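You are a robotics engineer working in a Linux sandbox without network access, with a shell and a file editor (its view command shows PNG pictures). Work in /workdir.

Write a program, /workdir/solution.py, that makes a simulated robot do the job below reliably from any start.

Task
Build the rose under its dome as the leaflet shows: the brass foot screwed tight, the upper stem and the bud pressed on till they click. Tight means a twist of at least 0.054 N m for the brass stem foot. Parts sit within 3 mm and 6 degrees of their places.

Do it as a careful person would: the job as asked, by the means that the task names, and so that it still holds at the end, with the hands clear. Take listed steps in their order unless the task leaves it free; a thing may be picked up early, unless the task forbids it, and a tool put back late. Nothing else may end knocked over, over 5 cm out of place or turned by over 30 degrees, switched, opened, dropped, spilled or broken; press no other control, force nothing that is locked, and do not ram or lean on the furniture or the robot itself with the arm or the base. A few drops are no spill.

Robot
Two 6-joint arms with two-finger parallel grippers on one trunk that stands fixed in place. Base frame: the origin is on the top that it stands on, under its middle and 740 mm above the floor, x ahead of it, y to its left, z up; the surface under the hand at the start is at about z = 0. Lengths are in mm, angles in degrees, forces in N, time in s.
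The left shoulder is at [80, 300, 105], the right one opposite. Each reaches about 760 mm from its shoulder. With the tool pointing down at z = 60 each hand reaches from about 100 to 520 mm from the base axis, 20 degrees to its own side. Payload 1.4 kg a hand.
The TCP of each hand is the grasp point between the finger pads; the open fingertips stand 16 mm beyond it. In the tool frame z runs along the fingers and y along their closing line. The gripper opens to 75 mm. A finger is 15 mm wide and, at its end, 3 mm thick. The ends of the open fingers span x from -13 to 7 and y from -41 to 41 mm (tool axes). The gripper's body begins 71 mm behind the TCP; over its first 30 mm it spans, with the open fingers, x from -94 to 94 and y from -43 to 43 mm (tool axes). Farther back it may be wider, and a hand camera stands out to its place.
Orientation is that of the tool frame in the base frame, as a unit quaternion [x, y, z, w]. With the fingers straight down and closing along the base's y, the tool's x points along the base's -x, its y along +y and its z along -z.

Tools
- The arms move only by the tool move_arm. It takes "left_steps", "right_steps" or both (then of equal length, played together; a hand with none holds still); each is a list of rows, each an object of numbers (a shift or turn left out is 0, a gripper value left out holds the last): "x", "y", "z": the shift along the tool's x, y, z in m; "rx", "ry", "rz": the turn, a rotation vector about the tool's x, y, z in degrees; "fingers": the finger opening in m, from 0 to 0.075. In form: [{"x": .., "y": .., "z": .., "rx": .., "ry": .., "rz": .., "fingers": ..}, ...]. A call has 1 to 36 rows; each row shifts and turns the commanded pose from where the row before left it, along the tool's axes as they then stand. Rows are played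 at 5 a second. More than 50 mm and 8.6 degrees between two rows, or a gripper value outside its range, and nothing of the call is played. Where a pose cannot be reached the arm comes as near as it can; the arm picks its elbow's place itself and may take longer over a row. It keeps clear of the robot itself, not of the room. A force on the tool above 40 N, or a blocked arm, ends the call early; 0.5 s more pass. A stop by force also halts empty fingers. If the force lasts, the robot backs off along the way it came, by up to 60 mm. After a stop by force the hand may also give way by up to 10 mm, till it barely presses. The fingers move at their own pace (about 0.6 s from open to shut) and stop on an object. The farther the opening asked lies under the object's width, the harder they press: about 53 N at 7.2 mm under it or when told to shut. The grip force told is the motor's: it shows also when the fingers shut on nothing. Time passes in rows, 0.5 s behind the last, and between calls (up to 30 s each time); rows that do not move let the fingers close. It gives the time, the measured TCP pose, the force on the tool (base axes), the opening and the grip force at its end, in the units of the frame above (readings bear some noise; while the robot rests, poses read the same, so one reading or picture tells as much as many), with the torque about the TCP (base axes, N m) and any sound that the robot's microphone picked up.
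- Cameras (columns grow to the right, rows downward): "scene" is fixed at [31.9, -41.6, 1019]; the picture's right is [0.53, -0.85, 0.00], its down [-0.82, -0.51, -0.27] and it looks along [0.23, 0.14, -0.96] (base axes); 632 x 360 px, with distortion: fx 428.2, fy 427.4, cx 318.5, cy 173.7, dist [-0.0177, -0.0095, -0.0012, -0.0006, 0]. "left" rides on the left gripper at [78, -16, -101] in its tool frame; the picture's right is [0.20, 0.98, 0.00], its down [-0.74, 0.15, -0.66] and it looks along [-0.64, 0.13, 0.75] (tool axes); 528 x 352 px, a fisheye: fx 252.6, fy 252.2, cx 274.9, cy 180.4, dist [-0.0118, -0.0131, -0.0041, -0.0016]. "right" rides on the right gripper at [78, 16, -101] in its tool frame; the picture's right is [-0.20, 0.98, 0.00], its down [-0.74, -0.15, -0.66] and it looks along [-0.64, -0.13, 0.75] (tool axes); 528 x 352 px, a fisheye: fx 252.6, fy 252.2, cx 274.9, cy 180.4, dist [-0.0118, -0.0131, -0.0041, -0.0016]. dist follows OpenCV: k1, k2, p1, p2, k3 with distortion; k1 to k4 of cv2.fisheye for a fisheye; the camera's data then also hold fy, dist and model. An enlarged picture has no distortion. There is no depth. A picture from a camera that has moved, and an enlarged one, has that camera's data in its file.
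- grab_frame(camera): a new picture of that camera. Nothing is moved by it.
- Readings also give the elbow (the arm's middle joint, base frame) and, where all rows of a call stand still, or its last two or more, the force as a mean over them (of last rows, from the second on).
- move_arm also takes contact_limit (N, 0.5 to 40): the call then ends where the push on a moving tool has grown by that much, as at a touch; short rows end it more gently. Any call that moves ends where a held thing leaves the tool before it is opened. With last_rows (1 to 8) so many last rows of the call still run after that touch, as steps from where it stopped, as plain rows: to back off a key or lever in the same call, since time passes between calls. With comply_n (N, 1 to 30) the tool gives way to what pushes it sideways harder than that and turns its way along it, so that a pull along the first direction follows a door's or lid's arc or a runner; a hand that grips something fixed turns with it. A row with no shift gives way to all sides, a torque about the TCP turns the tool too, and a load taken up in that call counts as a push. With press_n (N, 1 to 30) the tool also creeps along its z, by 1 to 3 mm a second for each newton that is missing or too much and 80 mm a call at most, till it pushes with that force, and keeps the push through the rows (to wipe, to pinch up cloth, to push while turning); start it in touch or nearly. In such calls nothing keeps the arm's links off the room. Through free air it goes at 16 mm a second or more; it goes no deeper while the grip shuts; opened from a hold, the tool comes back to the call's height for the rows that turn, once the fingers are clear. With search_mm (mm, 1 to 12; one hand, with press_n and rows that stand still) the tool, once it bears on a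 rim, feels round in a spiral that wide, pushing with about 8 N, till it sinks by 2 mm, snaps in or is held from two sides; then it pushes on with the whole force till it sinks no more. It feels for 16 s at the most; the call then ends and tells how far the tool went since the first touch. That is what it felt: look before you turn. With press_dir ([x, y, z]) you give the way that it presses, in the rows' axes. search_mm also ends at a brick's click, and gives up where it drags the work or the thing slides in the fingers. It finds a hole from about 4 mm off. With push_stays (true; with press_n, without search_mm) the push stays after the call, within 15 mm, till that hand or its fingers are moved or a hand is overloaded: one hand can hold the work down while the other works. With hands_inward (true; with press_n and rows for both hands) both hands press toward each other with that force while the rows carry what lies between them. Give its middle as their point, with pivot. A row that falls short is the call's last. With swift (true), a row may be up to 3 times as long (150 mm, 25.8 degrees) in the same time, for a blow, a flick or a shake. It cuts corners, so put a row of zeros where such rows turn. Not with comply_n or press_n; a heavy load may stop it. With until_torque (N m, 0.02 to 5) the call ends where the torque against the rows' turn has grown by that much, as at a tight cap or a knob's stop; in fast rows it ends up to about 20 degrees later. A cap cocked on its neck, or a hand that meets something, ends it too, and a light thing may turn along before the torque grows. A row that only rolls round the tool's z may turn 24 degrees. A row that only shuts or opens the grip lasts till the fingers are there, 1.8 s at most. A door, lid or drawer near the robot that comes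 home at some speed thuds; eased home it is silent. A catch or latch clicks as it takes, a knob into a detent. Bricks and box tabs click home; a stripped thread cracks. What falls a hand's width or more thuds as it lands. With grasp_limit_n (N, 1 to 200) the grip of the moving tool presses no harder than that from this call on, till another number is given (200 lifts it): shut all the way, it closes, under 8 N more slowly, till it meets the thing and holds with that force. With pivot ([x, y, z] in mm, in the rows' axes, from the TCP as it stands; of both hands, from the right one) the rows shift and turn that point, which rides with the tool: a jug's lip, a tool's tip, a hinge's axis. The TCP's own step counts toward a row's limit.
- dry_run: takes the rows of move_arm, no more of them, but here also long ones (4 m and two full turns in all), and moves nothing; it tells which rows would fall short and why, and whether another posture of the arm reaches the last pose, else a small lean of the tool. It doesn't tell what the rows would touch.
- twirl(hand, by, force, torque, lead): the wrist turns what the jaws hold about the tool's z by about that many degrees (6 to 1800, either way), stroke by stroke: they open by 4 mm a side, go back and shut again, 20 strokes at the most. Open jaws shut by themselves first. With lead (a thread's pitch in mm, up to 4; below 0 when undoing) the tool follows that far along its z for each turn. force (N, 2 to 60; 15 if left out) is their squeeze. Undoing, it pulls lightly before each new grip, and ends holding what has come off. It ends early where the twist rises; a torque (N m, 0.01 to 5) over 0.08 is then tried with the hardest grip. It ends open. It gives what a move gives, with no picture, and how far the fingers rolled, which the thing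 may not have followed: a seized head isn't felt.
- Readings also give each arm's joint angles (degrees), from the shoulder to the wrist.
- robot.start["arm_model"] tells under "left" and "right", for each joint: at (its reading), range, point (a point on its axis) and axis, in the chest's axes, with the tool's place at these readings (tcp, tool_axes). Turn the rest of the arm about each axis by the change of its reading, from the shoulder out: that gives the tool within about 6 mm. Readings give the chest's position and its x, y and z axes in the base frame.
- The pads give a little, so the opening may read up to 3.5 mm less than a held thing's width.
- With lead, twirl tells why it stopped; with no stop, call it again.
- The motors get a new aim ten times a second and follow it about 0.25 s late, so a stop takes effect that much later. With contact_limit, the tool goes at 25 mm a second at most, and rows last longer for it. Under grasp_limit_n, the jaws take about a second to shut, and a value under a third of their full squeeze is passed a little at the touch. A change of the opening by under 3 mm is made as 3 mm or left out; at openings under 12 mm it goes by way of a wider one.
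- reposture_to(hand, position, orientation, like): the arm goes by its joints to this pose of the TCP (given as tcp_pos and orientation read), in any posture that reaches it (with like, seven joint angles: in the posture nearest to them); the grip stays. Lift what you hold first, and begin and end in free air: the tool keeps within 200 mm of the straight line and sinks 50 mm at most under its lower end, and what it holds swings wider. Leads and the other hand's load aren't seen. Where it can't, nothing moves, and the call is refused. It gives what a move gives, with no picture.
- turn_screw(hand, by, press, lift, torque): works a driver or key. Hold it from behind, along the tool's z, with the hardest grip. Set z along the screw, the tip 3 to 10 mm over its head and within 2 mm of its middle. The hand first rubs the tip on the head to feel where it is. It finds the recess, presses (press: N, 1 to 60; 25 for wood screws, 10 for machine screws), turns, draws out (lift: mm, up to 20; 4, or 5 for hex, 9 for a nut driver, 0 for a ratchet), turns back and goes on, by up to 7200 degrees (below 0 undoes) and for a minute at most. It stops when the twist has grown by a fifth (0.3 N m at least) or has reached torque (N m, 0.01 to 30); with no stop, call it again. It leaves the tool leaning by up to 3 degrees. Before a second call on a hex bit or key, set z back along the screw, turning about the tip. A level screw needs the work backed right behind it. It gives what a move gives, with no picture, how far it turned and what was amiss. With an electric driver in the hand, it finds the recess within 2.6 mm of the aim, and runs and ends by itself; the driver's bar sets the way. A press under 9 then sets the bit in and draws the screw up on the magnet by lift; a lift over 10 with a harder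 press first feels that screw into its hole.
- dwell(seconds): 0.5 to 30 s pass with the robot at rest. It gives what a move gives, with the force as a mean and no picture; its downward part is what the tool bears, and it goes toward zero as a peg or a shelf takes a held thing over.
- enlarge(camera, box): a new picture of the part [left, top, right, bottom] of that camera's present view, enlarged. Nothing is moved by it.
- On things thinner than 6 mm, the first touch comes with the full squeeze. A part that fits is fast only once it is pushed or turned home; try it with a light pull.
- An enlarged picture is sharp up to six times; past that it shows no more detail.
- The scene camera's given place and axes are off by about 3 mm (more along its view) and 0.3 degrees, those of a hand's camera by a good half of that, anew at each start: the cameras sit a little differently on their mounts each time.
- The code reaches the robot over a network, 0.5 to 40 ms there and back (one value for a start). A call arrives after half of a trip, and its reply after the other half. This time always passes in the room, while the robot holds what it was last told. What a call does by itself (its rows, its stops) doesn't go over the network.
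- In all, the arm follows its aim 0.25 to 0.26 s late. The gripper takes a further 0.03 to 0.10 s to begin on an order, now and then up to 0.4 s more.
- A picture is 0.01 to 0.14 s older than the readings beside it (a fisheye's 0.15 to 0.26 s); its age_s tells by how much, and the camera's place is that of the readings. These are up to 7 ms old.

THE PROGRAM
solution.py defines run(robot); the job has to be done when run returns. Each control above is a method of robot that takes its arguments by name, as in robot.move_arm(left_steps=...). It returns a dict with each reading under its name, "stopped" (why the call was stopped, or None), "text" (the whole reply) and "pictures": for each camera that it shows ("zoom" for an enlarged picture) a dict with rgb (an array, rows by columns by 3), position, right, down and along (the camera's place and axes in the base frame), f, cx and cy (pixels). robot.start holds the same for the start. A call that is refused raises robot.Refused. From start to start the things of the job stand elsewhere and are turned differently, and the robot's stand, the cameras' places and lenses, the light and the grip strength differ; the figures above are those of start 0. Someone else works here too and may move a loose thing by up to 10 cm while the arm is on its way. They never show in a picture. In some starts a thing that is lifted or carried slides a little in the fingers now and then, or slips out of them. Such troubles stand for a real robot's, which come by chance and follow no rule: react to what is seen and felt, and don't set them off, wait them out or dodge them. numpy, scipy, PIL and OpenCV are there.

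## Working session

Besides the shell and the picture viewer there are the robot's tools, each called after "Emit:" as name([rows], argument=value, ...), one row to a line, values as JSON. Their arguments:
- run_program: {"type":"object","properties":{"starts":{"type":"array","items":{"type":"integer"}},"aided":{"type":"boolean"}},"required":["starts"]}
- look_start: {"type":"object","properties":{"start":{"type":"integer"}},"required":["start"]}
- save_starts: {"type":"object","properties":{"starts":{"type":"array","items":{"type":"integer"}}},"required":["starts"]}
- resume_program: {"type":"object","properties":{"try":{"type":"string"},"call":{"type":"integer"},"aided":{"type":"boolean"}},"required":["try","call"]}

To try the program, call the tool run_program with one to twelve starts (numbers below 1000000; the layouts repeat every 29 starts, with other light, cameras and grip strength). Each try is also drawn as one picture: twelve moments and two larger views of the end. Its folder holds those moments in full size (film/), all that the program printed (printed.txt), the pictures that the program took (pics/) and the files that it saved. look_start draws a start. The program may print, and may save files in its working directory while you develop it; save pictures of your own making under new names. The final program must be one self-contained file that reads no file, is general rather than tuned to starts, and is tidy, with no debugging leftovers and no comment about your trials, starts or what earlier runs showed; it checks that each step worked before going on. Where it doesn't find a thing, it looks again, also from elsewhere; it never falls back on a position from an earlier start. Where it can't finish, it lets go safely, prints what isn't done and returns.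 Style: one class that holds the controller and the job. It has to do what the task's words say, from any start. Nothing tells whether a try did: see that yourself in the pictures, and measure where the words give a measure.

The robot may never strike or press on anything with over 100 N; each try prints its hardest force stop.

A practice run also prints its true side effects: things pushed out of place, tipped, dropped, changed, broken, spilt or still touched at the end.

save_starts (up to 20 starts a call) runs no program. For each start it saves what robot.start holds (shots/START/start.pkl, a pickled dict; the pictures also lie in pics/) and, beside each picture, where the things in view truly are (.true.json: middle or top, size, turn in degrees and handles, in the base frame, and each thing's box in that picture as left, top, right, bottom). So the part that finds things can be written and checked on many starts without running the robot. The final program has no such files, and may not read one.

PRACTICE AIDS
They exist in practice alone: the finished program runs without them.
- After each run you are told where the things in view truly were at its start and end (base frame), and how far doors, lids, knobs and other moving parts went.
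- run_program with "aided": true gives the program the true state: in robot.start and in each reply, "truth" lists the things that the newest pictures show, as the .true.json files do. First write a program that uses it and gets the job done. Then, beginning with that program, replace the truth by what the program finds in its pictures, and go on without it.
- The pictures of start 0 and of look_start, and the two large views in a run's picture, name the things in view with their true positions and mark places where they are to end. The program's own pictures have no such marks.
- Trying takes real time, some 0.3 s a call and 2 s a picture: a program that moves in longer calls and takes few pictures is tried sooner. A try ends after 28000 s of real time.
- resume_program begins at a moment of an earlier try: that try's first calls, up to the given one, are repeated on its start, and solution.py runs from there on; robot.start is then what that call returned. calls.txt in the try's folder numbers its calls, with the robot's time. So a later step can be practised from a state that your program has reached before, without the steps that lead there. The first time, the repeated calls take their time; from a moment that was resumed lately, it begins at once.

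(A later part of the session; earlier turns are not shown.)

```bash
cd /workdir && sed -n 430,830p solution.py
```

```text
    distance, heading, rows = np.hypot(eye[0], eye[1]) + 1e-9, np.arctan2(eye[1], eye[0]), []
    for i, ((r, h), (nr, nz)) in enumerate(zip(profile, normal)):
        grazing = (r - nz * (eye[2] - h) / nr) / distance if abs(nr) > 1e-6 else 2
        if abs(grazing) < 1:
            n = max(1, round(norm(d[i]) / step))
            side = profile[i] + np.outer((np.arange(n) + 0.5) / n, d[i])
            for a in (np.arccos(grazing), -np.arccos(grazing)):
                rows.append(np.c_[side, np.tile([a, -nz, nr, 0, nr, nz, 1], (n, 1))])
        if i and r > 0:
            n = max(8, int(2 * np.pi * r / step))
            a = (np.arange(n) + 0.5) * 2 * np.pi / n
            before, after = [m[0] * (distance * np.cos(a) - r) + m[1] * (eye[2] - h) > 0 for m in normal[i - 1:i + 1]]
            rim = (before != after) & (d[i - 1, 0] * d[i, 1] > d[i - 1, 1] * d[i, 0])
            crease = before & after & (normal[i - 1] @ normal[i] < 0.9)
            mean = unit(normal[i - 1] + normal[i])
            rows.append(np.c_[np.tile([r, h], (n, 1)), a, np.tile([0, 0, 1, *mean], (n, 1)), rim][rim | crease])
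    r, h, a, tr, tz, ta, nr, nz, rim = np.concatenate(rows).T
    c, s = np.cos(a + heading), np.sin(a + heading)
    points = np.c_[r * c, r * s, h]
    seen = ~hidden(profile, points, eye)
    tangents, normals = np.c_[tr * c - ta * s, tr * s + ta * c, tz], np.c_[nr * c, nr * s, nz]
    return points[seen], tangents[seen], normals[seen], rim[seen] > 0


def strung(corners, step):
    """Edges along a polygon, in the same form."""
    corners = np.asarray(corners, float)
    ends = np.r_[0, np.cumsum(norm(np.diff(corners, axis=0)))]
    count = 1 + int(ends[-1] / step)
    at = (np.arange(count) + 0.5) * ends[-1] / count
    k = np.searchsorted(ends, at) - 1
    tangents = unit(corners[k + 1] - corners[k])
    return corners[k] + (at - ends[k])[:, None] * tangents, tangents, np.cross(tangents, UP), np.ones(count, bool)


def hidden(profile, points, eye):
    """Which points the solid of revolution hides from the eye."""
    profile = np.asarray(profile, float)
    span = max(np.ptp(profile[:, 1]), 2 * profile[:, 0].max())
    along = points[:, None] + unit(eye - points)[:, None] * (span * np.linspace(0.08, 1, 40) ** 2)[:, None]
    r, h = np.hypot(along[..., 0], along[..., 1]), along[..., 2]
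    inside = np.zeros(r.shape, bool)
    for (r0, h0), (r1, h1) in zip(profile, profile[1:]):
        if h0 != h1:
            t = (h - h0) / (h1 - h0)
            inside ^= (t >= 0) & (t < 1) & (r < r0 + t * (r1 - r0) - 0.05 * np.sign(h1 - h0))
    return inside.any(1)


def project(view, points):
    """Pixels of points of the base frame, in a pinhole or a fisheye picture."""
    X = (points - view.pose[:3, 3]) @ view.pose[:3, :3]
    if view.dist is None:
        scale = 1 / np.maximum(X[..., 2], 1)
    else:
        r = np.hypot(X[..., 0], X[..., 1]) + 1e-9
        a = np.arctan2(r, X[..., 2])
        scale = a * np.polyval([*view.dist[::-1], 1], np.minimum(a, 1.4) ** 2) / r
    return view.centre + view.f * X[..., :2] * scale[..., None]


def sample(image, pixels, outside=0):
    pixels = np.clip(pixels, -9999, 9999).astype(np.float32)
    return cv2.remap(image, pixels[..., 0], pixels[..., 1], cv2.INTER_LINEAR, borderValue=outside)


def visible(view, pixels):
    return sample(view.free, pixels[None])[0] > 0.99 if len(pixels) else np.zeros(0, bool)


def cover(view, points, rim=2):
    """Marks what the hull of the points hides in the picture."""
    ahead = (points - view.pose[:3, 3]) @ view.pose[:3, 2] > 5
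    if ahead.sum() > 2:
        hull = cv2.convexHull(np.clip(project(view, points[ahead]), -9999, 9999).astype(np.int32))
        cv2.fillConvexPoly(view.free, hull, 0)
        cv2.polylines(view.free, [hull], True, 0, 2 * rim + 1)


def mask_fingers(view, tool, opening, within=np.inf):
    for finger in apply(tool, finger_points(opening)):
        for k in range(len(finger) - 1):
            if norm(finger[k] - view.pose[:3, 3]).min() < within:
                cover(view, finger[k:k + 2].reshape(-1, 3), 2 + int(view.f / 120))


def mask_part(view, name, T):
    for radius, bottom, top in PARTS[name].hull:
        cover(view, apply(T, np.r_[ring(radius + 1, bottom, 16), ring(radius + 1, top, 16)]))


def outline(view, shape, T, spacing):
    """The edges of a shape at pose T: points, their pixels, outward directions there, is-silhouette."""
    eye = apply(inverse(T), view.pose[:3, 3])
    step = spacing * norm(eye - [0, 0, shape.middle]) / view.f
    edges = [strung(corners, step) for corners in shape.wires]
    if shape.profile is not None:
        round_edges = contour(shape.profile, eye, step)
        edges.append([a[round_edges[0][:, 2] <= shape.regular] for a in round_edges])
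    points, tangents, normals, rim = map(np.concatenate, zip(*edges))
    points, tangents, normals = apply(T, points), tangents @ T[:3, :3].T, normals @ T[:3, :3].T
    pixels = project(view, points)
    across = unit(project(view, points + 0.05 * tangents) - pixels)[:, ::-1] * [1, -1]
    across *= np.where(((project(view, points + 0.05 * normals) - pixels) * across).sum(1) < 0, -1, 1)[:, None]
    return points, pixels, across, rim


def edge_maps(image, free, blur=1.5):
    """How clearly each pixel lies on an edge, for eight directions."""
    gx, gy = cv2.Sobel(image, cv2.CV_32F, 1, 0) / 8, cv2.Sobel(image, cv2.CV_32F, 0, 1) / 8
    xx, xy, yy = [(a * b).sum(2) for a, b in ((gx, gx), (gx, gy), (gy, gy))]
    maps = []
    for a in np.arange(8) * np.pi / 8:
        c, s = np.cos(a), np.sin(a)
        share = (c * c * xx + 2 * c * s * xy + s * s * yy) / (xx + yy + 0.01)
        maps.append(cv2.GaussianBlur((share ** 4).astype(np.float32), (0, 0), blur))
    maps = np.array(maps)
    return (maps - maps.mean()) * (free > 0.99)


def edge_votes(maps, pixels, across, reach):
    """Mean edge strength under an outline for every second shift within reach."""
    direction = np.round(np.arctan2(across[:, 1], across[:, 0]) * 8 / np.pi).astype(int) % 8
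    votes = np.zeros((reach + 1, reach + 1), np.float32)
    for (u, v), k in zip(np.round(pixels).astype(int) - reach, direction):
        i, j = max(0, (1 - v) // 2), max(0, (1 - u) // 2)
        if i <= reach and j <= reach:
            patch = maps[k, v + 2 * i:v + 2 * reach + 1:2, u + 2 * j:u + 2 * reach + 1:2]
            votes[i:i + patch.shape[0], j:j + patch.shape[1]] += patch
    return votes / max(len(pixels), 1)


def search(view, shape, guesses, reach, keep):
    """Shifts each guessed pose across the picture; gives the poses that lie best on edges."""
    if view.edges is None:
        view.edges = edge_maps(view.image, view.free)
    found = []
    for T in guesses:
        depth = (apply(T, [0, 0, shape.middle]) - view.pose[:3, 3]) @ view.pose[:3, 2]
        span = int(np.clip(reach * view.f / depth, 2, 160))
        _, pixels, across, _ = outline(view, shape, T, 5)
        votes = edge_votes(view.edges, pixels, across, span)
        v, u = np.nonzero(votes == cv2.dilate(votes, np.ones((5, 5))))
        for k in np.argsort(-votes[v, u])[:keep]:
            by = np.array([2 * u[k] - span, 2 * v[k] - span]) * depth / view.f
            found.append((votes[v[k], u[k]], shifted(T, view.pose[:3, :2] @ by)))
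    return [T for _, T in sorted(found, key=lambda item: -item[0])[:keep]]


def edges_near(image, pixels, across, reach):
    """Offsets and strengths of the edges met on a short line across each outline point."""
    steps = np.arange(-reach - 1, reach + 1.01, 0.5)
    lines = pixels[:, None] + steps[:, None] * across[:, None]
    aside = (across[:, ::-1] * [-1, 1])[:, None]
    values = sum(sample(image, lines + k * aside) for k in (-1.5, 0, 1.5)) / 3
    slope = norm(values[:, 2:] - values[:, :-2])
    a, b, c = slope[:, :-2], slope[:, 1:-1], slope[:, 2:]
    offsets = steps[2:-2] + np.clip(0.25 * (a - c) / np.minimum(a - 2 * b + c, -1e-9), -0.5, 0.5)
    return offsets, np.where((b >= a) & (b > c), b * b / (b * b + 0.25 ** 2), 0)


def refine(views, shape, T, prior, spread, widths=(5, 3, 2, 1.2, 0.8, 0.8)):
    """Pulls the outline onto the edges of the pictures, held by a prior pose and its covariance.

    Gives the pose, the share of the outline that found an edge, and the share that is in view."""
    centre, firmness = np.array([0, 0, shape.middle]), np.eye(7) / shape.vague ** 2
    firmness[:6, :6] = inverse(spread)
    for width in widths:
        middle, parts = apply(T, centre), []
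        for view in views:
            points, pixels, across, _ = outline(view, shape, T, 3)
            seen = visible(view, pixels)
            if seen.sum() >= 12:
                points, pixels, across = points[seen], pixels[seen], across[seen]
                slope = np.stack([((project(view, points + 0.01 * e) - pixels) * across).sum(1) / 0.01
                                  for e in np.eye(3)], 1)
                arms = points - middle
                parts.append((np.c_[slope, np.radians(np.cross(arms, slope)), (arms * slope).sum(1) / 100],
                              *edges_near(view.image, pixels, across, int(2.5 * width + 2))))
        if not parts:
            return SimpleNamespace(pose=T, quality=0, shown=0)
        J, offsets, strengths = map(np.concatenate, zip(*parts))
        pull = firmness @ np.r_[apply(prior, centre) - middle, rotvec(prior[:3, :3] @ T[:3, :3].T), 0]
        x = np.zeros(7)
        for _ in range(5):
            match = strengths * np.exp(-0.5 * ((offsets - (J @ x)[:, None]) / width) ** 2)
            total = match.sum(1)
            weight = total / (total + 0.15) * np.minimum(total, 1) / (1.5 * max(width, 1)) ** 2
            H = J.T @ (J * weight[:, None]) + firmness
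            x = np.linalg.solve(H, J.T @ (weight * (match * offsets).sum(1) / (total + 1e-9)) + pull)
        R = rotation(x[3:6]) @ T[:3, :3]
        T = pose(R, middle + x[:3] - R @ centre)
    return SimpleNamespace(pose=T, quality=match.max(1).mean(), shown=seen.mean())


def covariance(across, along, tilt, spin=1., R=np.eye(3)):
    """Spread of a pose: shifts across and along the z of the frame R, turns off and about it."""
    A = np.kron(np.eye(2), R) * [across, across, along, tilt, tilt, spin]
    return A @ A.T


def locate(view, shape, guesses, spread, reach, prior=None, keep=3):
    """The best fit of a shape within reach of the guessed poses."""
    fits = [refine([view], shape, T, T if prior is None else prior, spread)
            for T in search(view, shape, guesses, reach, keep)]
    return max(fits, key=lambda fit: fit.quality)


def colours(image, free=1.):
    """How surely each pixel is green, red and brass."""
    level = np.log(image ** 2 + 6)
    a, b = level[..., 1] - level[..., 0], level[..., 1] - level[..., 2]

    def above(value, softness):
        return np.clip(0.5 + value / softness, 0, 1)

    return np.array([above(a + 0.02, 0.1) * above(a + b - 0.48, 0.3), above(-a - 0.75, 0.3) * above(0.35 - b, 0.2),
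                     above(-a - 0.06, 0.1) * above(b + 0.6 * a - 0.48, 0.2)]) * (free > 0.99)


def silhouette(view, shape, T):
    """The colours that a part at pose T would show, in a picture a quarter the size."""
    drawn, points = np.zeros(view.free[2::4, 2::4].shape, np.uint8), apply(T, shape.patches)
    pixels = np.clip(4 * project(view, points) - 8, -99999, 99999).astype(np.int32)
    for k in np.argsort(-norm(points.mean(1) - view.pose[:3, 3])):
        cv2.fillConvexPoly(drawn, cv2.convexHull(pixels[k]), shape.paints[k], shift=4)
    return drawn


def read_colours(view, known):
    """Notes the picture's colours, a quarter the size; -1 where it is masked or shows one of the known parts."""
    sure = colours(view.image[2::4, 2::4])
    view.paints = np.where(view.free[2::4, 2::4] > 0.99, (sure.argmax(0) + 1) * (sure.max(0) > 0.5), -1)
    for name, T in known.items():
        if name in LOOSE:
            drawn = cv2.dilate(silhouette(view, PARTS[name], T), np.ones((7, 7)))
            view.paints[(drawn > 0) & (drawn == view.paints)] = -1


def likeness(views, shape, T, level=0.):
    """How well a part's silhouette matches the colours in and round it, and the shift that would centre it.

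    The greater level is, the less that shift goes up or down."""
    scores, A, b = [], np.diag([0.02, 0.02, 0.02 + level]), np.zeros(3)
    for view in views:
        ray = apply(T, [0, 0, shape.middle]) - view.pose[:3, 3]
        scale = max(ray @ view.pose[:3, 2], 20) / view.f * 4
        drawn = silhouette(view, shape, T)
        near = cv2.dilate(drawn, np.ones((1 + 2 * int(8 / scale),) * 2)) > 0
        mine, seen = drawn * (view.paints >= 0), view.paints * (near & (view.paints > 0))
        counts = np.bincount((4 * mine + seen).ravel(), minlength=16).reshape(4, 4)
        same, either = np.diag(counts)[1:], (counts.sum(0) + counts.sum(1) - np.diag(counts))[1:]
        scores.append((same / (either + 12)) @ either ** 0.7 / ((either ** 0.7).sum() + 1e-9))
        if mine.any() and seen.any():
            shift = view.pose[:3, 1::-1] @ (np.argwhere(seen).mean(0) - np.argwhere(mine).mean(0)) * scale
            across = np.eye(3) - np.outer(unit(ray), unit(ray))
            A, b = A + across, b + across @ shift
    return np.mean(scores), np.linalg.solve(A, b)


def hovering(shape, T, floor):
    """How far a part's lowest point is above the floor, which gives its height for any points."""
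    points = apply(T, shape.patches.reshape(-1, 3))
    return (points[:, 2] - floor(points)).min()


def centred(views, shape, T, floor=None):
    """Draws a silhouette onto the colours near it, along the floor if that is given; gives likeness and pose."""
    for _ in range(6 if floor else 3):
        shift = likeness(views, shape, T, 50 if floor else 0)[1]
        T = shifted(T, shift)
        drop = hovering(shape, T, floor) if floor else 0
        T = shifted(T, -drop * UP)
        if norm(shift) + abs(drop) < 0.3:
            break
    return likeness(views, shape, T)[0], T


def nestled(views, shape, T, reach=1.):
    """Shifts and turns a silhouette step by step as long as its likeness grows."""
    best, centre = likeness(views, shape, T)[0], pose(None, [0, 0, shape.middle])
    for size in reach * np.array([1, 1, 0.5, 0.5, 0.25, 0.25]):
        for step in np.r_[np.eye(6), -np.eye(6)] * [3, 3, 3, 12, 12, 12] * size:
            moved = shifted(T @ centre @ pose(rotation(step[3:])) @ inverse(centre), step[:3])
            score = likeness(views, shape, moved)[0]
            if score > best + 0.002:
                best, T = score, moved
    return best, T


def judged(views, name, fit):
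    """A fit with its likeness and a score of both edges and colours."""
    fit.name, fit.likeness = name, likeness(views, PARTS[name], fit.pose)[0]
    fit.score = fit.likeness + 0.7 * fit.quality
    return fit


def fit_part(view, name, T, prior, spread, reach):
    """The best fit of a part near the pose T, or None if the picture doesn't show it there."""
    shape = PARTS[name]
    if name == 'dome':
        centre, leans = pose(None, shape.middle * UP), np.transpose(grid(*[(0, -2.5, 2.5, -5, 5)] * 2, [0]))
        guesses = T @ centre @ pose(rotation(leans)) @ inverse(centre)
        fit = locate(view, DOME_BRASS, guesses, spread, reach + 6, prior, 4)
        knob = refine([view], DOME_KNOB, fit.pose, fit.pose, covariance(0.5, 0.5, 0.1), (1.2, 0.8))
        return fit if max(fit.quality, (fit.quality + knob.quality) / 2) > 0.4 else None
    if name == 'leaf':
        rolls = np.arange(-60, 60, 6)
        matches = [centred([view], shape, T @ pose(turn(2, roll)))[0] + 0.06 * (roll == 0) for roll in rolls]
        T, prior = [U @ pose(turn(2, rolls[np.argmax(matches)])) for U in (T, prior)]
    guesses = search(view, shape, [T], reach, 2) + [centred([view], shape, T)[1]]
    fits = [judged([view], name, refine([view], shape, guess, prior, spread)) for guess in guesses]
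    if max(fit.quality for fit in fits) < 0.45:
        guess = nestled([view], shape, guesses[-1], 0.6)[1]
        fits.append(judged([view], name, refine([view], shape, guess, guess, spread)))
    fit = max(fits, key=lambda fit: fit.score)
    return fit if fit.quality > 0.5 or (fit.score > 0.73 and fit.quality > 0.22) else None


def identify(views, names, place, floor=None):
    """The fit of whichever of these parts lies at a place, in whatever pose, and its lead over any other pose."""
    rough = [(*centred(views, PARTS[name], T, floor), name) for name in names for T in rest_poses(name, place)]
    rough.sort(key=lambda item: -item[0])
    level = [item for item in rough[3:] if item[2] == rough[0][2] and tilt_of(item[1]) < 1]
    fits = []
    for _, T, name in rough[:3] + level[:1]:
        shape = PARTS[name]
        guesses = [T, T, nestled(views, shape, T)[1], *search(views[0], shape, [T], 5, 1)]
        for guess, slack in zip(guesses, (1, 3, 3, 3)):
            spread, widths = covariance(3, slack, 1.3 * slack, 5), (3 * slack, 2 * slack, 3, 2, 1.5, 1.2)
            fit = judged(views, name, refine(views, shape, guess, guess, spread, widths))
            afloat = abs(hovering(shape, fit.pose, floor)) if floor else 0
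            fit.score += 0.04 * (tilt_of(fit.pose) < 8) - 0.012 * np.clip(afloat, 2, 9)
            fits.append(fit)
    best = max(fits, key=lambda fit: fit.score)
    rivals = [fit.score for fit in fits if angle_between(fit.pose[:3, 2], best.pose[:3, 2]) > 25]
    return best, best.score - max(rivals, default=0)


def resting_near(views, name, places, reach):
    """The fit of a part that rests near one of these places and on its level, found by edges alone."""
    shape, fits = PARTS[name], []
    for view, place in product(views, places):
        for T in search(view, shape, rest_poses(name, place), reach, 2):
            ray = apply(T, shape.middle * UP) - view.pose[:3, 3]
            T = shifted(T, -ray * hovering(shape, T, lambda points: place[2]) / ray[2])
            fits.append(judged(views, name, refine(views, shape, T, T, covariance(3, 2, 4))))
    return max(fits, key=lambda fit: fit.quality)


def map_points(height):
    x, y = np.meshgrid(np.arange(*AREA[0], CELL), np.arange(*AREA[1], CELL))
    return np.dstack([x, y, np.full(x.shape, height)])


def top_view(view, height):
    """The picture as a map of the level plane at that height (rows along y, columns along x), and its free part."""
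    pixels = project(view, map_points(height))
    return sample(view.image, pixels), cv2.erode(sample(view.free, pixels), np.ones((3, 3)))


def fused(views, height, paint):
    """The mean of the maps that paint makes of the pictures' top views; near and steep views count most."""
    total, seen = 0, 0.01
    for view in views:
        image, free = top_view(view, height)
        ray = view.pose[:3, 3] - map_points(height)
        weight = (free > 0.99) * (300 * np.maximum(ray[..., 2], 0) / norm(ray) ** 2) ** 2
        total, seen = total + paint(image, free) * weight, seen + weight
    return (total / seen).astype(np.float32)


def map_peaks(score, count, gap):
    """Places (x, y) and heights of the highest peaks of a map, at least gap apart."""
    score, places = score.astype(np.float32), []
    for _ in range(count):
        v, u = np.unravel_index(score.argmax(), score.shape)
        places.append((np.array([AREA[0][0] + CELL * u, AREA[1][0] + CELL * v]), score[v, u]))
        cv2.circle(score, (int(u), int(v)), int(gap / CELL), -1e9, -1)
    return places


def outline_votes(maps, corners):
    """Mean edge strength under a flat polygon, for each cell of the map as its origin."""
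    points, tangents = strung(corners, 7)[:2]
    steps = np.round(points[:, :2] / CELL).astype(int)
    pad, (rows, columns) = abs(steps).max(), maps.shape[1:]
    padded = np.pad(maps, ((0, 0), (pad, pad), (pad, pad)))
    return sum(padded[round(a / 22.5) % 8, v:v + rows, u:u + columns]
               for (u, v), a in zip(steps + pad, heading_of(tangents) + 90)) / len(steps)


def best_placing(maps, corners, yaws, allowed=1):
    """The level pose at which a polygon lies best on the edges of a map, and how well."""
    found = [(*map_peaks(outline_votes(maps, corners @ turn(2, yaw).T) * allowed, 1, 0)[0], yaw) for yaw in yaws]
    place, strength, yaw = max(found, key=lambda item: item[1])
    return pose(turn(2, yaw), [*place, 0]), strength


class RoseBuilder:
    """Controller and job. A step that goes wrong raises RuntimeError and is tried again."""
```

```bash
cd /workdir && sed -n 830,1200p solution.py
```

```text
    """Controller and job. A step that goes wrong raises RuntimeError and is tried again."""

    def __init__(self, robot):
        self.robot = robot
        self.readings = {key: value for key, value in robot.start.items() if key != 'pictures'}
        self.read = {hand: self.joint_readings(hand) for hand in HANDS}
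        self.aim = {hand: None for hand in HANDS}
        self.commanded = {hand: None for hand in HANDS}
        self.drag = {hand: np.c_[FRICTION, 0.15 * np.eye(6)[1], -0.07 * np.eye(6)[1], np.zeros(6)] for hand in HANDS}
        self.doubt = {hand: np.tile(np.diag([0.25, 0.04, 0.04, 0.1]) ** 2, (6, 1, 1)) for hand in HANDS}
        self.biased = {hand: np.zeros(6) for hand in HANDS}
        self.first = dict(self.read)
        self.errors = {hand: USUAL_ERRORS for hand in HANDS}
        self.base = {hand: self.base_pose(hand, USUAL_ERRORS) for hand in HANDS}
        self.mount = {hand: self.picture_mount(hand, robot.start['pictures'][hand]) for hand in HANDS}
        self.lens = {hand: self.picture_view(robot.start['pictures'][hand], np.eye(4)) for hand in HANDS}
        self.resting = {hand: True for hand in HANDS}
        self.held = {hand: None for hand in HANDS}
        self.things = {}
        self.built = []
        self.parked = set()
        self.sightings = []
        self.glances = []
        self.false_places = []
        self.misfit = 0
        self.clicks = 0
        self.repeats = 0
        self.tight = False
        self.board = self.leaflet = None
        self.ceiling = ABOVE_DOME
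        self.random = np.random.default_rng(0)

    # ---- Readings ----

    def call(self, tool, **arguments):
        try:
            reply = getattr(self.robot, tool)(**arguments)
        except self.robot.Refused as refusal:
            raise RuntimeError('%s was refused: %s' % (tool, refusal))
        self.clicks += len(re.findall('heard.*(snap|click)', reply['text']))
        self.readings.update({key: value for key, value in reply.items() if key != 'pictures'})
        if 'left_tcp_pos' in reply:
            self.read = {hand: self.joint_readings(hand) for hand in HANDS}
        return reply

    def joint_readings(self, hand):
        """Joint angles that agree best with the rounded angles and the rounded tool pose."""
        q = np.delete(np.array(self.readings[hand + '_joint angles'], float), 2)
        T, J = forward(hand, q), jacobian(hand, q)
        R = Rotation.from_quat(self.readings[hand + '_orientation']).as_matrix()
        miss = np.r_[self.readings[hand + '_tcp_pos'] - T[:3, 3], rotvec(R @ T[:3, :3].T)]
        weight = np.array([0.4, 0.4, 0.4, 0.6, 0.6, 0.6])
        return q + np.linalg.lstsq(np.r_[J * weight[:, None], np.eye(6)], np.r_[miss * weight, np.zeros(6)], None)[0]

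    def opening(self, hand):
        return self.readings[hand + '_grip_width']

    def links(self, hand):
        """Joint angles behind the gears' backlash."""
        lag = 0 if self.aim[hand] is None else self.aim[hand] - self.read[hand]
        return self.read[hand] - BACKLASH * np.clip(2 * lag / FRICTION, -1, 1)

    @staticmethod
    def deviation(hand, q, errors):
        """How far the true joint angles lie from the read ones: offsets, and bending under the arm's weight."""
        bend = weight_torques(hand, q) * errors[12:15]
        return errors[:6] + bend @ np.eye(6)[1:4]

    def base_pose(self, hand, errors):
        """Where the arm truly stands, counted from where the fingertips were read at the start."""
        q, lean = self.first[hand], pose(rotation([*errors[18:], 0]))
        tips = (lean @ forward(hand, q + self.deviation(hand, q, errors)))[:3, 3]
        return shifted(lean, forward(hand, q)[:3, 3] + errors[15:18] - tips)

    def joints(self, hand):
        q = self.links(hand)
        return q + self.deviation(hand, q, self.errors[hand])

    def as_read(self, hand, q):
        errors = self.errors[hand]
        return q - self.deviation(hand, q - errors[:6], errors)

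    def tool(self, hand, q=None):
        """The true pose of the tool, now or at true joint angles."""
        return self.base[hand] @ forward(hand, self.joints(hand) if q is None else q)

    def solve(self, hand, poses):
        return solve_joints(hand, inverse(self.base[hand]) @ poses)

    # ---- Obstacles ----

    def floor_height(self, points):
        if self.board is None:
            return np.full(np.shape(points)[:-1], BOARD_TOP)
        return np.where(box_distance(np.asarray(points) * [1, 1, 0], self.board, BOARD_HALF) <= 0, BOARD_TOP, 0.)

    def thing_distances(self, points, names):
        gaps = [cylinder_distance(points, self.things[name], *cylinder)
                for name in names if name in self.things for cylinder in PARTS[name].hull]
        return np.min(gaps + [np.full(points.shape[:-1], 999.)], 0)

    def distances(self, points, ignore=()):
        """How far the points are from the room, the things, and the layer where things may lie unseen."""
        x, y, z = np.moveaxis(points, -1, 0)
        gaps = [z, np.hypot(x, y) - np.where(z < 110, 52, 35), y + 570, 660 - y, np.where(z < 70, 595, 640) - x,
                self.thing_distances(points, set(self.things) - set(ignore))]
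        gaps += [np.maximum(np.hypot(*np.moveaxis(points - arm_base(hand), -1, 0)[:2]) - 75, z - 12) for hand in HANDS]
        if self.board is not None:
            gaps += [box_distance(points, self.board, BOARD_HALF), box_distance(points, self.leaflet, LEAFLET_HALF)]
        if self.ceiling:
            gaps.append(box_distance(points, pose(None, [450, 0, 0]), [300, 600, self.ceiling]))
        return np.min(gaps, 0)

    def spheres(self, hand, q, opening, load):
        """Spheres round the arm and round its load, and how many of them belong to the hand."""
        centres, radii, in_hand = arm_spheres(hand, q, opening)
        centres = apply(self.base[hand], centres)
        if load:
            skin = apply(load.pose, hull_points(load.name))
            centres = np.concatenate([apply(self.tool(hand, q), skin), centres], -2)
            radii, in_hand = np.r_[np.zeros(len(skin)), radii], in_hand + len(skin)
        return centres, radii, in_hand

    def clearance(self, hand, q, opening=None, ignore=(), planned=False):
        """The least gap round the arm for each row of joint angles.

        For a planned pose the hands count as empty, the other as at home, and the fingertips, being guided
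        by sight, need less room."""
        other, opening = OTHER[hand], self.opening(hand) if opening is None else opening
        centres, radii, in_hand = self.spheres(hand, q, opening, not planned and self.held[hand])
        away = norm(centres[:, :-3] - self.tool(hand, q)[:, None, :3, 3])
        gaps = self.distances(centres[:, :-3], ignore) - radii[:-3] - np.clip(away / 25 - 4, 0, 8)
        if planned:
            gaps *= np.where(gaps > 0, np.interp(away, [25, 60, 140], [10, 3, 1.5]), 4)
        own = np.minimum(cylinder_distance(centres[:, :in_hand], pose(None, arm_base(hand)), 60, -105, 45),
                         norm(centres[:, :in_hand, None] - centres[:, None, -5:-1]).min(-1) - 50) - radii[:in_hand]
        theirs, their_radii, _ = self.spheres(other, HOME if planned else self.joints(other), self.opening(other),
                                              not planned and self.held[other])
        a, b = [(r > 0) | (np.arange(len(r)) % 5 == 0) for r in (radii, their_radii)]
        apart = sphere_gap(centres[:, a], radii[a], theirs[b], their_radii[b]) - 25
        return np.min([gaps.min(1), own.min(1), apart], 0)

    def joint_margin(self, hand, q):
        """Degrees left to the nearest joint limit or singular posture, for true joint angles."""
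        read = q - self.errors[hand][:6]
        heading = turn(2, SIDE[hand] * read[..., 0])[..., 0]
        outreach = ((chain(hand, read)[1][3] - arm_base(hand)) * heading).sum(-1)
        margin = np.minimum(np.minimum(read - LOWER, UPPER - read).min(-1), (outreach - 65) / 4)
        return np.nan_to_num(margin, nan=-99)

    def room(self, hand, poses, margin=3.5, **options):
        """Joint angles and clearance for tool poses; the clearance is -99 out of reach."""
        q = self.solve(hand, poses)
        gap = np.full(len(q), -99.)
        within = np.flatnonzero(self.joint_margin(hand, q) > margin)
        for start in range(0, len(within), 400):
            some = within[start:start + 400]
            gap[some] = self.clearance(hand, q[some], **options)
        return q, gap

    def waypoints(self, hand, ends, scatter, count=60):
        """Joint angles round and above the two straight ways between two postures: of the joints and of the tool."""
        fractions, raised = self.random.uniform(-0.3, 1.3, count).clip(0, 1), self.random.uniform(size=(count, 1))
        by_joints = ends[0] + fractions[:, None] * (ends[1] - ends[0])
        by_joints += raised * (HOME - by_joints) * [0, 1, 1, 1, 0.5, 0] + self.random.normal(0, scatter, (count, 6))
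        poses = between(*self.tool(hand, ends), fractions)
        poses[:, :3, 3] += 130 * raised ** 2 * UP + self.random.normal(0, 2 * scatter, (count, 3))
        by_tool = self.solve(hand, poses)
        return np.r_[by_joints, by_tool[np.isfinite(by_tool).all(1)]]

    def route(self, hand, goal):
        """Corners of a short, free way in joint space, or None. The wider it seeks, the less room it asks for."""
        ends = np.array([self.joints(hand), goal])
        end_gaps, slack = self.clearance(hand, ends), min(3, self.joint_margin(hand, ends).min() - 2)

        def free(q, margin):
            needed = (end_gaps - 1 + 0.15 * norm((q[:, None] - ends) * LEVERS)).min(1)
            return (self.clearance(hand, q) > np.minimum(needed, margin)) & (self.joint_margin(hand, q) > slack)

        def passable(a, b, margin):
            q = subdivide(np.array([a, b]), 1.5)
            return all(free(some, margin).all() for some in (q[4::9], q[::3], q) if len(some))

        def shortened(way, margin):
            if len(way) < 3:
                return way
            far = next((k for k in range(len(way) - 1, 1, -1) if passable(way[0], way[k], margin)), 1)
            return [way[0], *shortened(way[far:], margin)]

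        if passable(*ends, 16):
            return ends
        trees = [[[ends[0]]], [[ends[1]]]]
        for scatter, margin in ((1, 16), (6, 16), (12, 11), (20, 7), (30, 7)):
            nodes = self.waypoints(hand, ends, scatter)
            nodes = nodes[free(nodes, margin)]
            for node in nodes[np.argsort(norm((nodes[:, None] - ends) * LEVERS).sum(1))]:
                links = []
                for tree in trees:
                    near = sorted(tree, key=lambda way: norm((way[-1] - node) * LEVERS))[:2]
                    way = next((way for way in near if passable(way[-1], node, margin)), None)
                    if way:
                        tree.append([*way, node])
                        links.append(way)
                if len(links) == 2:
                    way = shortened([*links[0], node, *links[1][::-1]], margin)
                    return np.array(shortened(way[::-1], margin)[::-1])
        return None

    # ---- Motion ----

    def anchor(self, hand):
        """Rows are relative; this makes the commanded pose a known one: the one that is read."""
        q = np.clip(self.read[hand], LOWER + 0.5, UPPER - 0.5)
        T = forward(hand, q)
        position, orientation = T[:3, 3].round(1), Rotation.from_matrix(T[:3, :3]).as_quat().round(3)
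        with suppress(RuntimeError):
            self.call('reposture_to', hand=hand, position=position.tolist(), orientation=orientation.tolist(),
                      like=np.insert(q, 2, 0).tolist())
        self.commanded[hand] = pose(Rotation.from_quat(orientation).as_matrix(), position)
        self.aim[hand], self.biased[hand], self.resting[hand] = q, np.zeros(6), False

    def row_to(self, hand, T):
        """The next row. The robot rounds its rows, so each makes up for the rounding of those before."""
        step = inverse(self.commanded[hand]) @ T
        shift, turning = step[:3, 3].round(1), rotvec(step[:3, :3]).round(2)
        self.commanded[hand] = self.commanded[hand] @ pose(rotation(turning), shift)
        return dict(zip(('x', 'y', 'z', 'rx', 'ry', 'rz'), np.r_[shift / 1000, turning].tolist()))

    def play(self, hand, aims, opening=None, **options):
        """Sends commanded joint angles, a row for each. A stop resets what both arms are commanded."""
        rows = []
        for last, aim in zip([self.aim[hand], *aims], aims):
            count = 1 + int(max(norm((aim - last) * LEVERS) / 45, abs(aim - last)[3:].max() / 8))
            while True:
                T = forward(hand, np.linspace(last, aim, count + 1))
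                D = inverse(T[:-1]) @ T[1:]
                if norm(D[:, :3, 3]).max() < 48 and norm(rotvec(D[:, :3, :3])).max() < 8.4:
                    break
                count += 1
            rows += [self.row_to(hand, goal) for goal in T[1:]]
        if opening is not None:
            rows[0]['fingers'] = float(np.clip(opening, 0, 75)) / 1000
        self.aim[hand], self.resting[hand] = np.array(aims[-1]), False
        for start in range(0, len(rows), 36):
            reply = self.call('move_arm', **{hand + '_steps': rows[start:start + 36]}, **options)
            if reply['stopped'] or 'out of reach' in reply['text']:
                for each in HANDS:
                    self.anchor(each)
                self.check_load(hand)
                raise RuntimeError('the %s arm was stopped: %s' % (hand, reply['stopped'] or 'out of reach'))
        self.check_load(hand)

    def check_load(self, hand):
        load = self.held[hand]
        if load and self.opening(hand) < load.grip.width - 4.5:
            self.held[hand] = None
            self.things.pop(load.name, None)
            raise RuntimeError('the %s has slipped out of the fingers' % PARTS[load.name].title)

    def bias(self, hand, q, push=0.):
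        """The lead that carries the load's weight and makes it push down."""
        if not self.held[hand]:
            return yielding(hand, q, -push * UP, np.array([0., 0., 16.]))
        load = self.held[hand]
        shape = PARTS[load.name]
        return (yielding(hand, q, shape.weight * UP, apply(load.pose, [0, 0, shape.middle]))
                + yielding(hand, q, -push * UP, load.pose[:3, 3]))

    def lead(self, hand, path, push=0.):
        """Commands for a path of true joint angles, each ahead by what friction holds back.

        The lead is built up gently before and eased afterwards, so that no joint is shaken loose or creeps on.
        Also gives the last direction of each joint, and the last bias."""
        last = self.links(hand)
        lag, directions, aims = self.aim[hand] - last - self.biased[hand], np.zeros(6), []
        for true in path:
            q, bias = self.as_read(hand, true), self.bias(hand, true, push)
            moving = abs(q - last) > 0.04
            directions = np.where(moving, np.sign(q - last), directions)
            terms = lag_terms(hand, q, directions) * self.drag[hand]
            needed = np.where(moving, terms.sum(1), lag)
            if not aims:
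                aims += [self.aim[hand] + k * (needed - lag + bias - self.biased[hand]) for k in (0.4, 0.8)]
            lag, last = needed, np.where(moving, q, last)
            aims.append(last + lag + bias)
        aims += [aims[-1] - k * terms[:, :2].sum(1) for k in (0, 0, 0, 0.2, 0.4)]
        return list(np.clip(aims, LOWER + 0.5, UPPER - 0.5)), directions, bias

    def follow(self, hand, path, opening=None, learn=True, push=0., **options):
        """Moves through true joint angles, a row for each; in free air it learns how far the joints stay behind."""
        aims, directions, self.biased[hand] = self.lead(hand, path, push)
        self.play(hand, aims, opening, **options)
        self.resting[hand] = True
        if learn:
            terms = lag_terms(hand, self.links(hand), directions) * abs(directions)[:, None]
            lag = aims[-3] - self.links(hand) - self.biased[hand]
            surprise = np.clip(lag - (terms * self.drag[hand]).sum(1), -0.6, 0.6)
            weight = PARTS[self.held[hand].name].weight if self.held[hand] else 0
            P = self.doubt[hand] + np.diag([0.02, 0.002, 0.002, max(0.01, 0.07 * weight)]) ** 2
            spread = np.einsum('jab,jb->ja', P, terms)
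            gain = spread / ((spread * terms).sum(1) + (0.2 if len(path) < 6 else 0.35) ** 2)[:, None]
            self.drag[hand] = self.drag[hand] + gain * surprise[:, None]
            self.doubt[hand] = P - gain[:, :, None] * spread[:, None]

    def travel(self, hand, goals):
        """Goes round all obstacles to the first of these joint angles to which there is a free way.

        Near dome and plinth it goes in short legs, and the other hand checks on them before each."""
        corners = next((way for way in (self.route(hand, q) for q in goals) if way is not None), None)
        if corners is None:
            raise RuntimeError('no free way for the %s arm' % hand)
        for a, b in zip(corners, corners[1:]):
            legs = np.linspace(a, b, 2 + int(self.passes_near(hand, a, b) * norm((b - a) * LEVERS) / 120))
            for start, end in zip(legs, legs[1:]):
                if self.passes_near(hand, start, end):
                    self.watch(OTHER[hand])
                way = end - start
                count = 3 + int(max(norm(way * LEVERS) / (16 if self.held[hand] else 24), abs(way).max() / 4.4))
                self.follow(hand, start + way * eased(count)[:, None])

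    def passes_near(self, hand, a, b):
        """Whether dome or plinth, if someone has shifted them, could stand in the way between two postures."""
        centres, radii, _ = self.spheres(hand, subdivide(np.array([a, b]), 4), self.opening(hand), self.held[hand])
        names = ['plinth', 'dome', *self.built]
        top = max([apply(self.things[n], [0, 0, 2 * PARTS[n].middle])[2] for n in names if n in self.things] + [0])
        low = centres[..., 2] - radii < top + 8
        return bool((low & (self.thing_distances(centres, names) - radii < 105)).any())

    def go_to(self, hand, T):
        self.travel(hand, [self.solve(hand, T)])

    def line(self, hand, goal, stride):
        """True joint angles that take the tool straight to a pose."""
        T = self.tool(hand)
        length = max(norm(goal[:3, 3] - T[:3, 3]), 2 * norm(rotvec(goal[:3, :3] @ T[:3, :3].T)))
        count = 1 + int(length / stride)
        path = self.solve(hand, between(T, goal, np.arange(1, count + 1) / count))
        if self.joint_margin(hand, path).min() < -1:
            raise RuntimeError('out of reach for the %s arm' % hand)
        return path

    def slide(self, hand, goal, stride=8, **options):
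        self.follow(hand, self.line(hand, goal, stride), **options)

    def trim(self, hand, goal, point, weights):
        """The weighted miss of a point of the tool, and the joint angles that mend it best.

        A joint either rests or slips a fair step, and each that slips brings its own scatter."""
        subsets = (np.arange(1, 64)[:, None] >> np.arange(6)) & 1
        q, T = self.joints(hand), self.tool(hand)
        miss = np.r_[apply(goal, point) - apply(T, point), rotvec(goal[:3, :3] @ T[:3, :3].T)] * weights
        J = jacobian(hand, q)
        J[:3] += np.radians(np.cross(J[3:].T, T[:3, :3] @ point)).T
        J *= np.array(weights)[:, None]
        steps = np.linalg.pinv(J * subsets[:, None]) @ miss * subsets
        steps = np.sign(steps) * np.maximum(abs(steps), 0.12) * subsets
        cost = norm(steps @ J.T - miss) ** 2 + 0.06 * subsets @ (SCATTER * norm(J.T)) ** 2
        cost += 99 * (self.joint_margin(hand, q + steps) < 1)
        return norm(miss), q + steps[cost.argmin()]

    def settle(self, hand, goal, point=(0, 0, 16), weights=(2, 2, 0.7, 0.7, 0.7, 0.15), tries=8, learn=True):
        """Trims the pose till the weighted miss is under one. A joint that has stuck is urged on."""
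        urge = np.zeros(6)
        for _ in range(tries):
            miss, q = self.trim(hand, goal, point, weights)
            if miss < 1:
                return
            step = q - self.joints(hand)
            urge *= urge * step > 0
            self.follow(hand, np.linspace(self.joints(hand), q + urge, 3)[1:], learn=learn)
            short = q - self.joints(hand)
```

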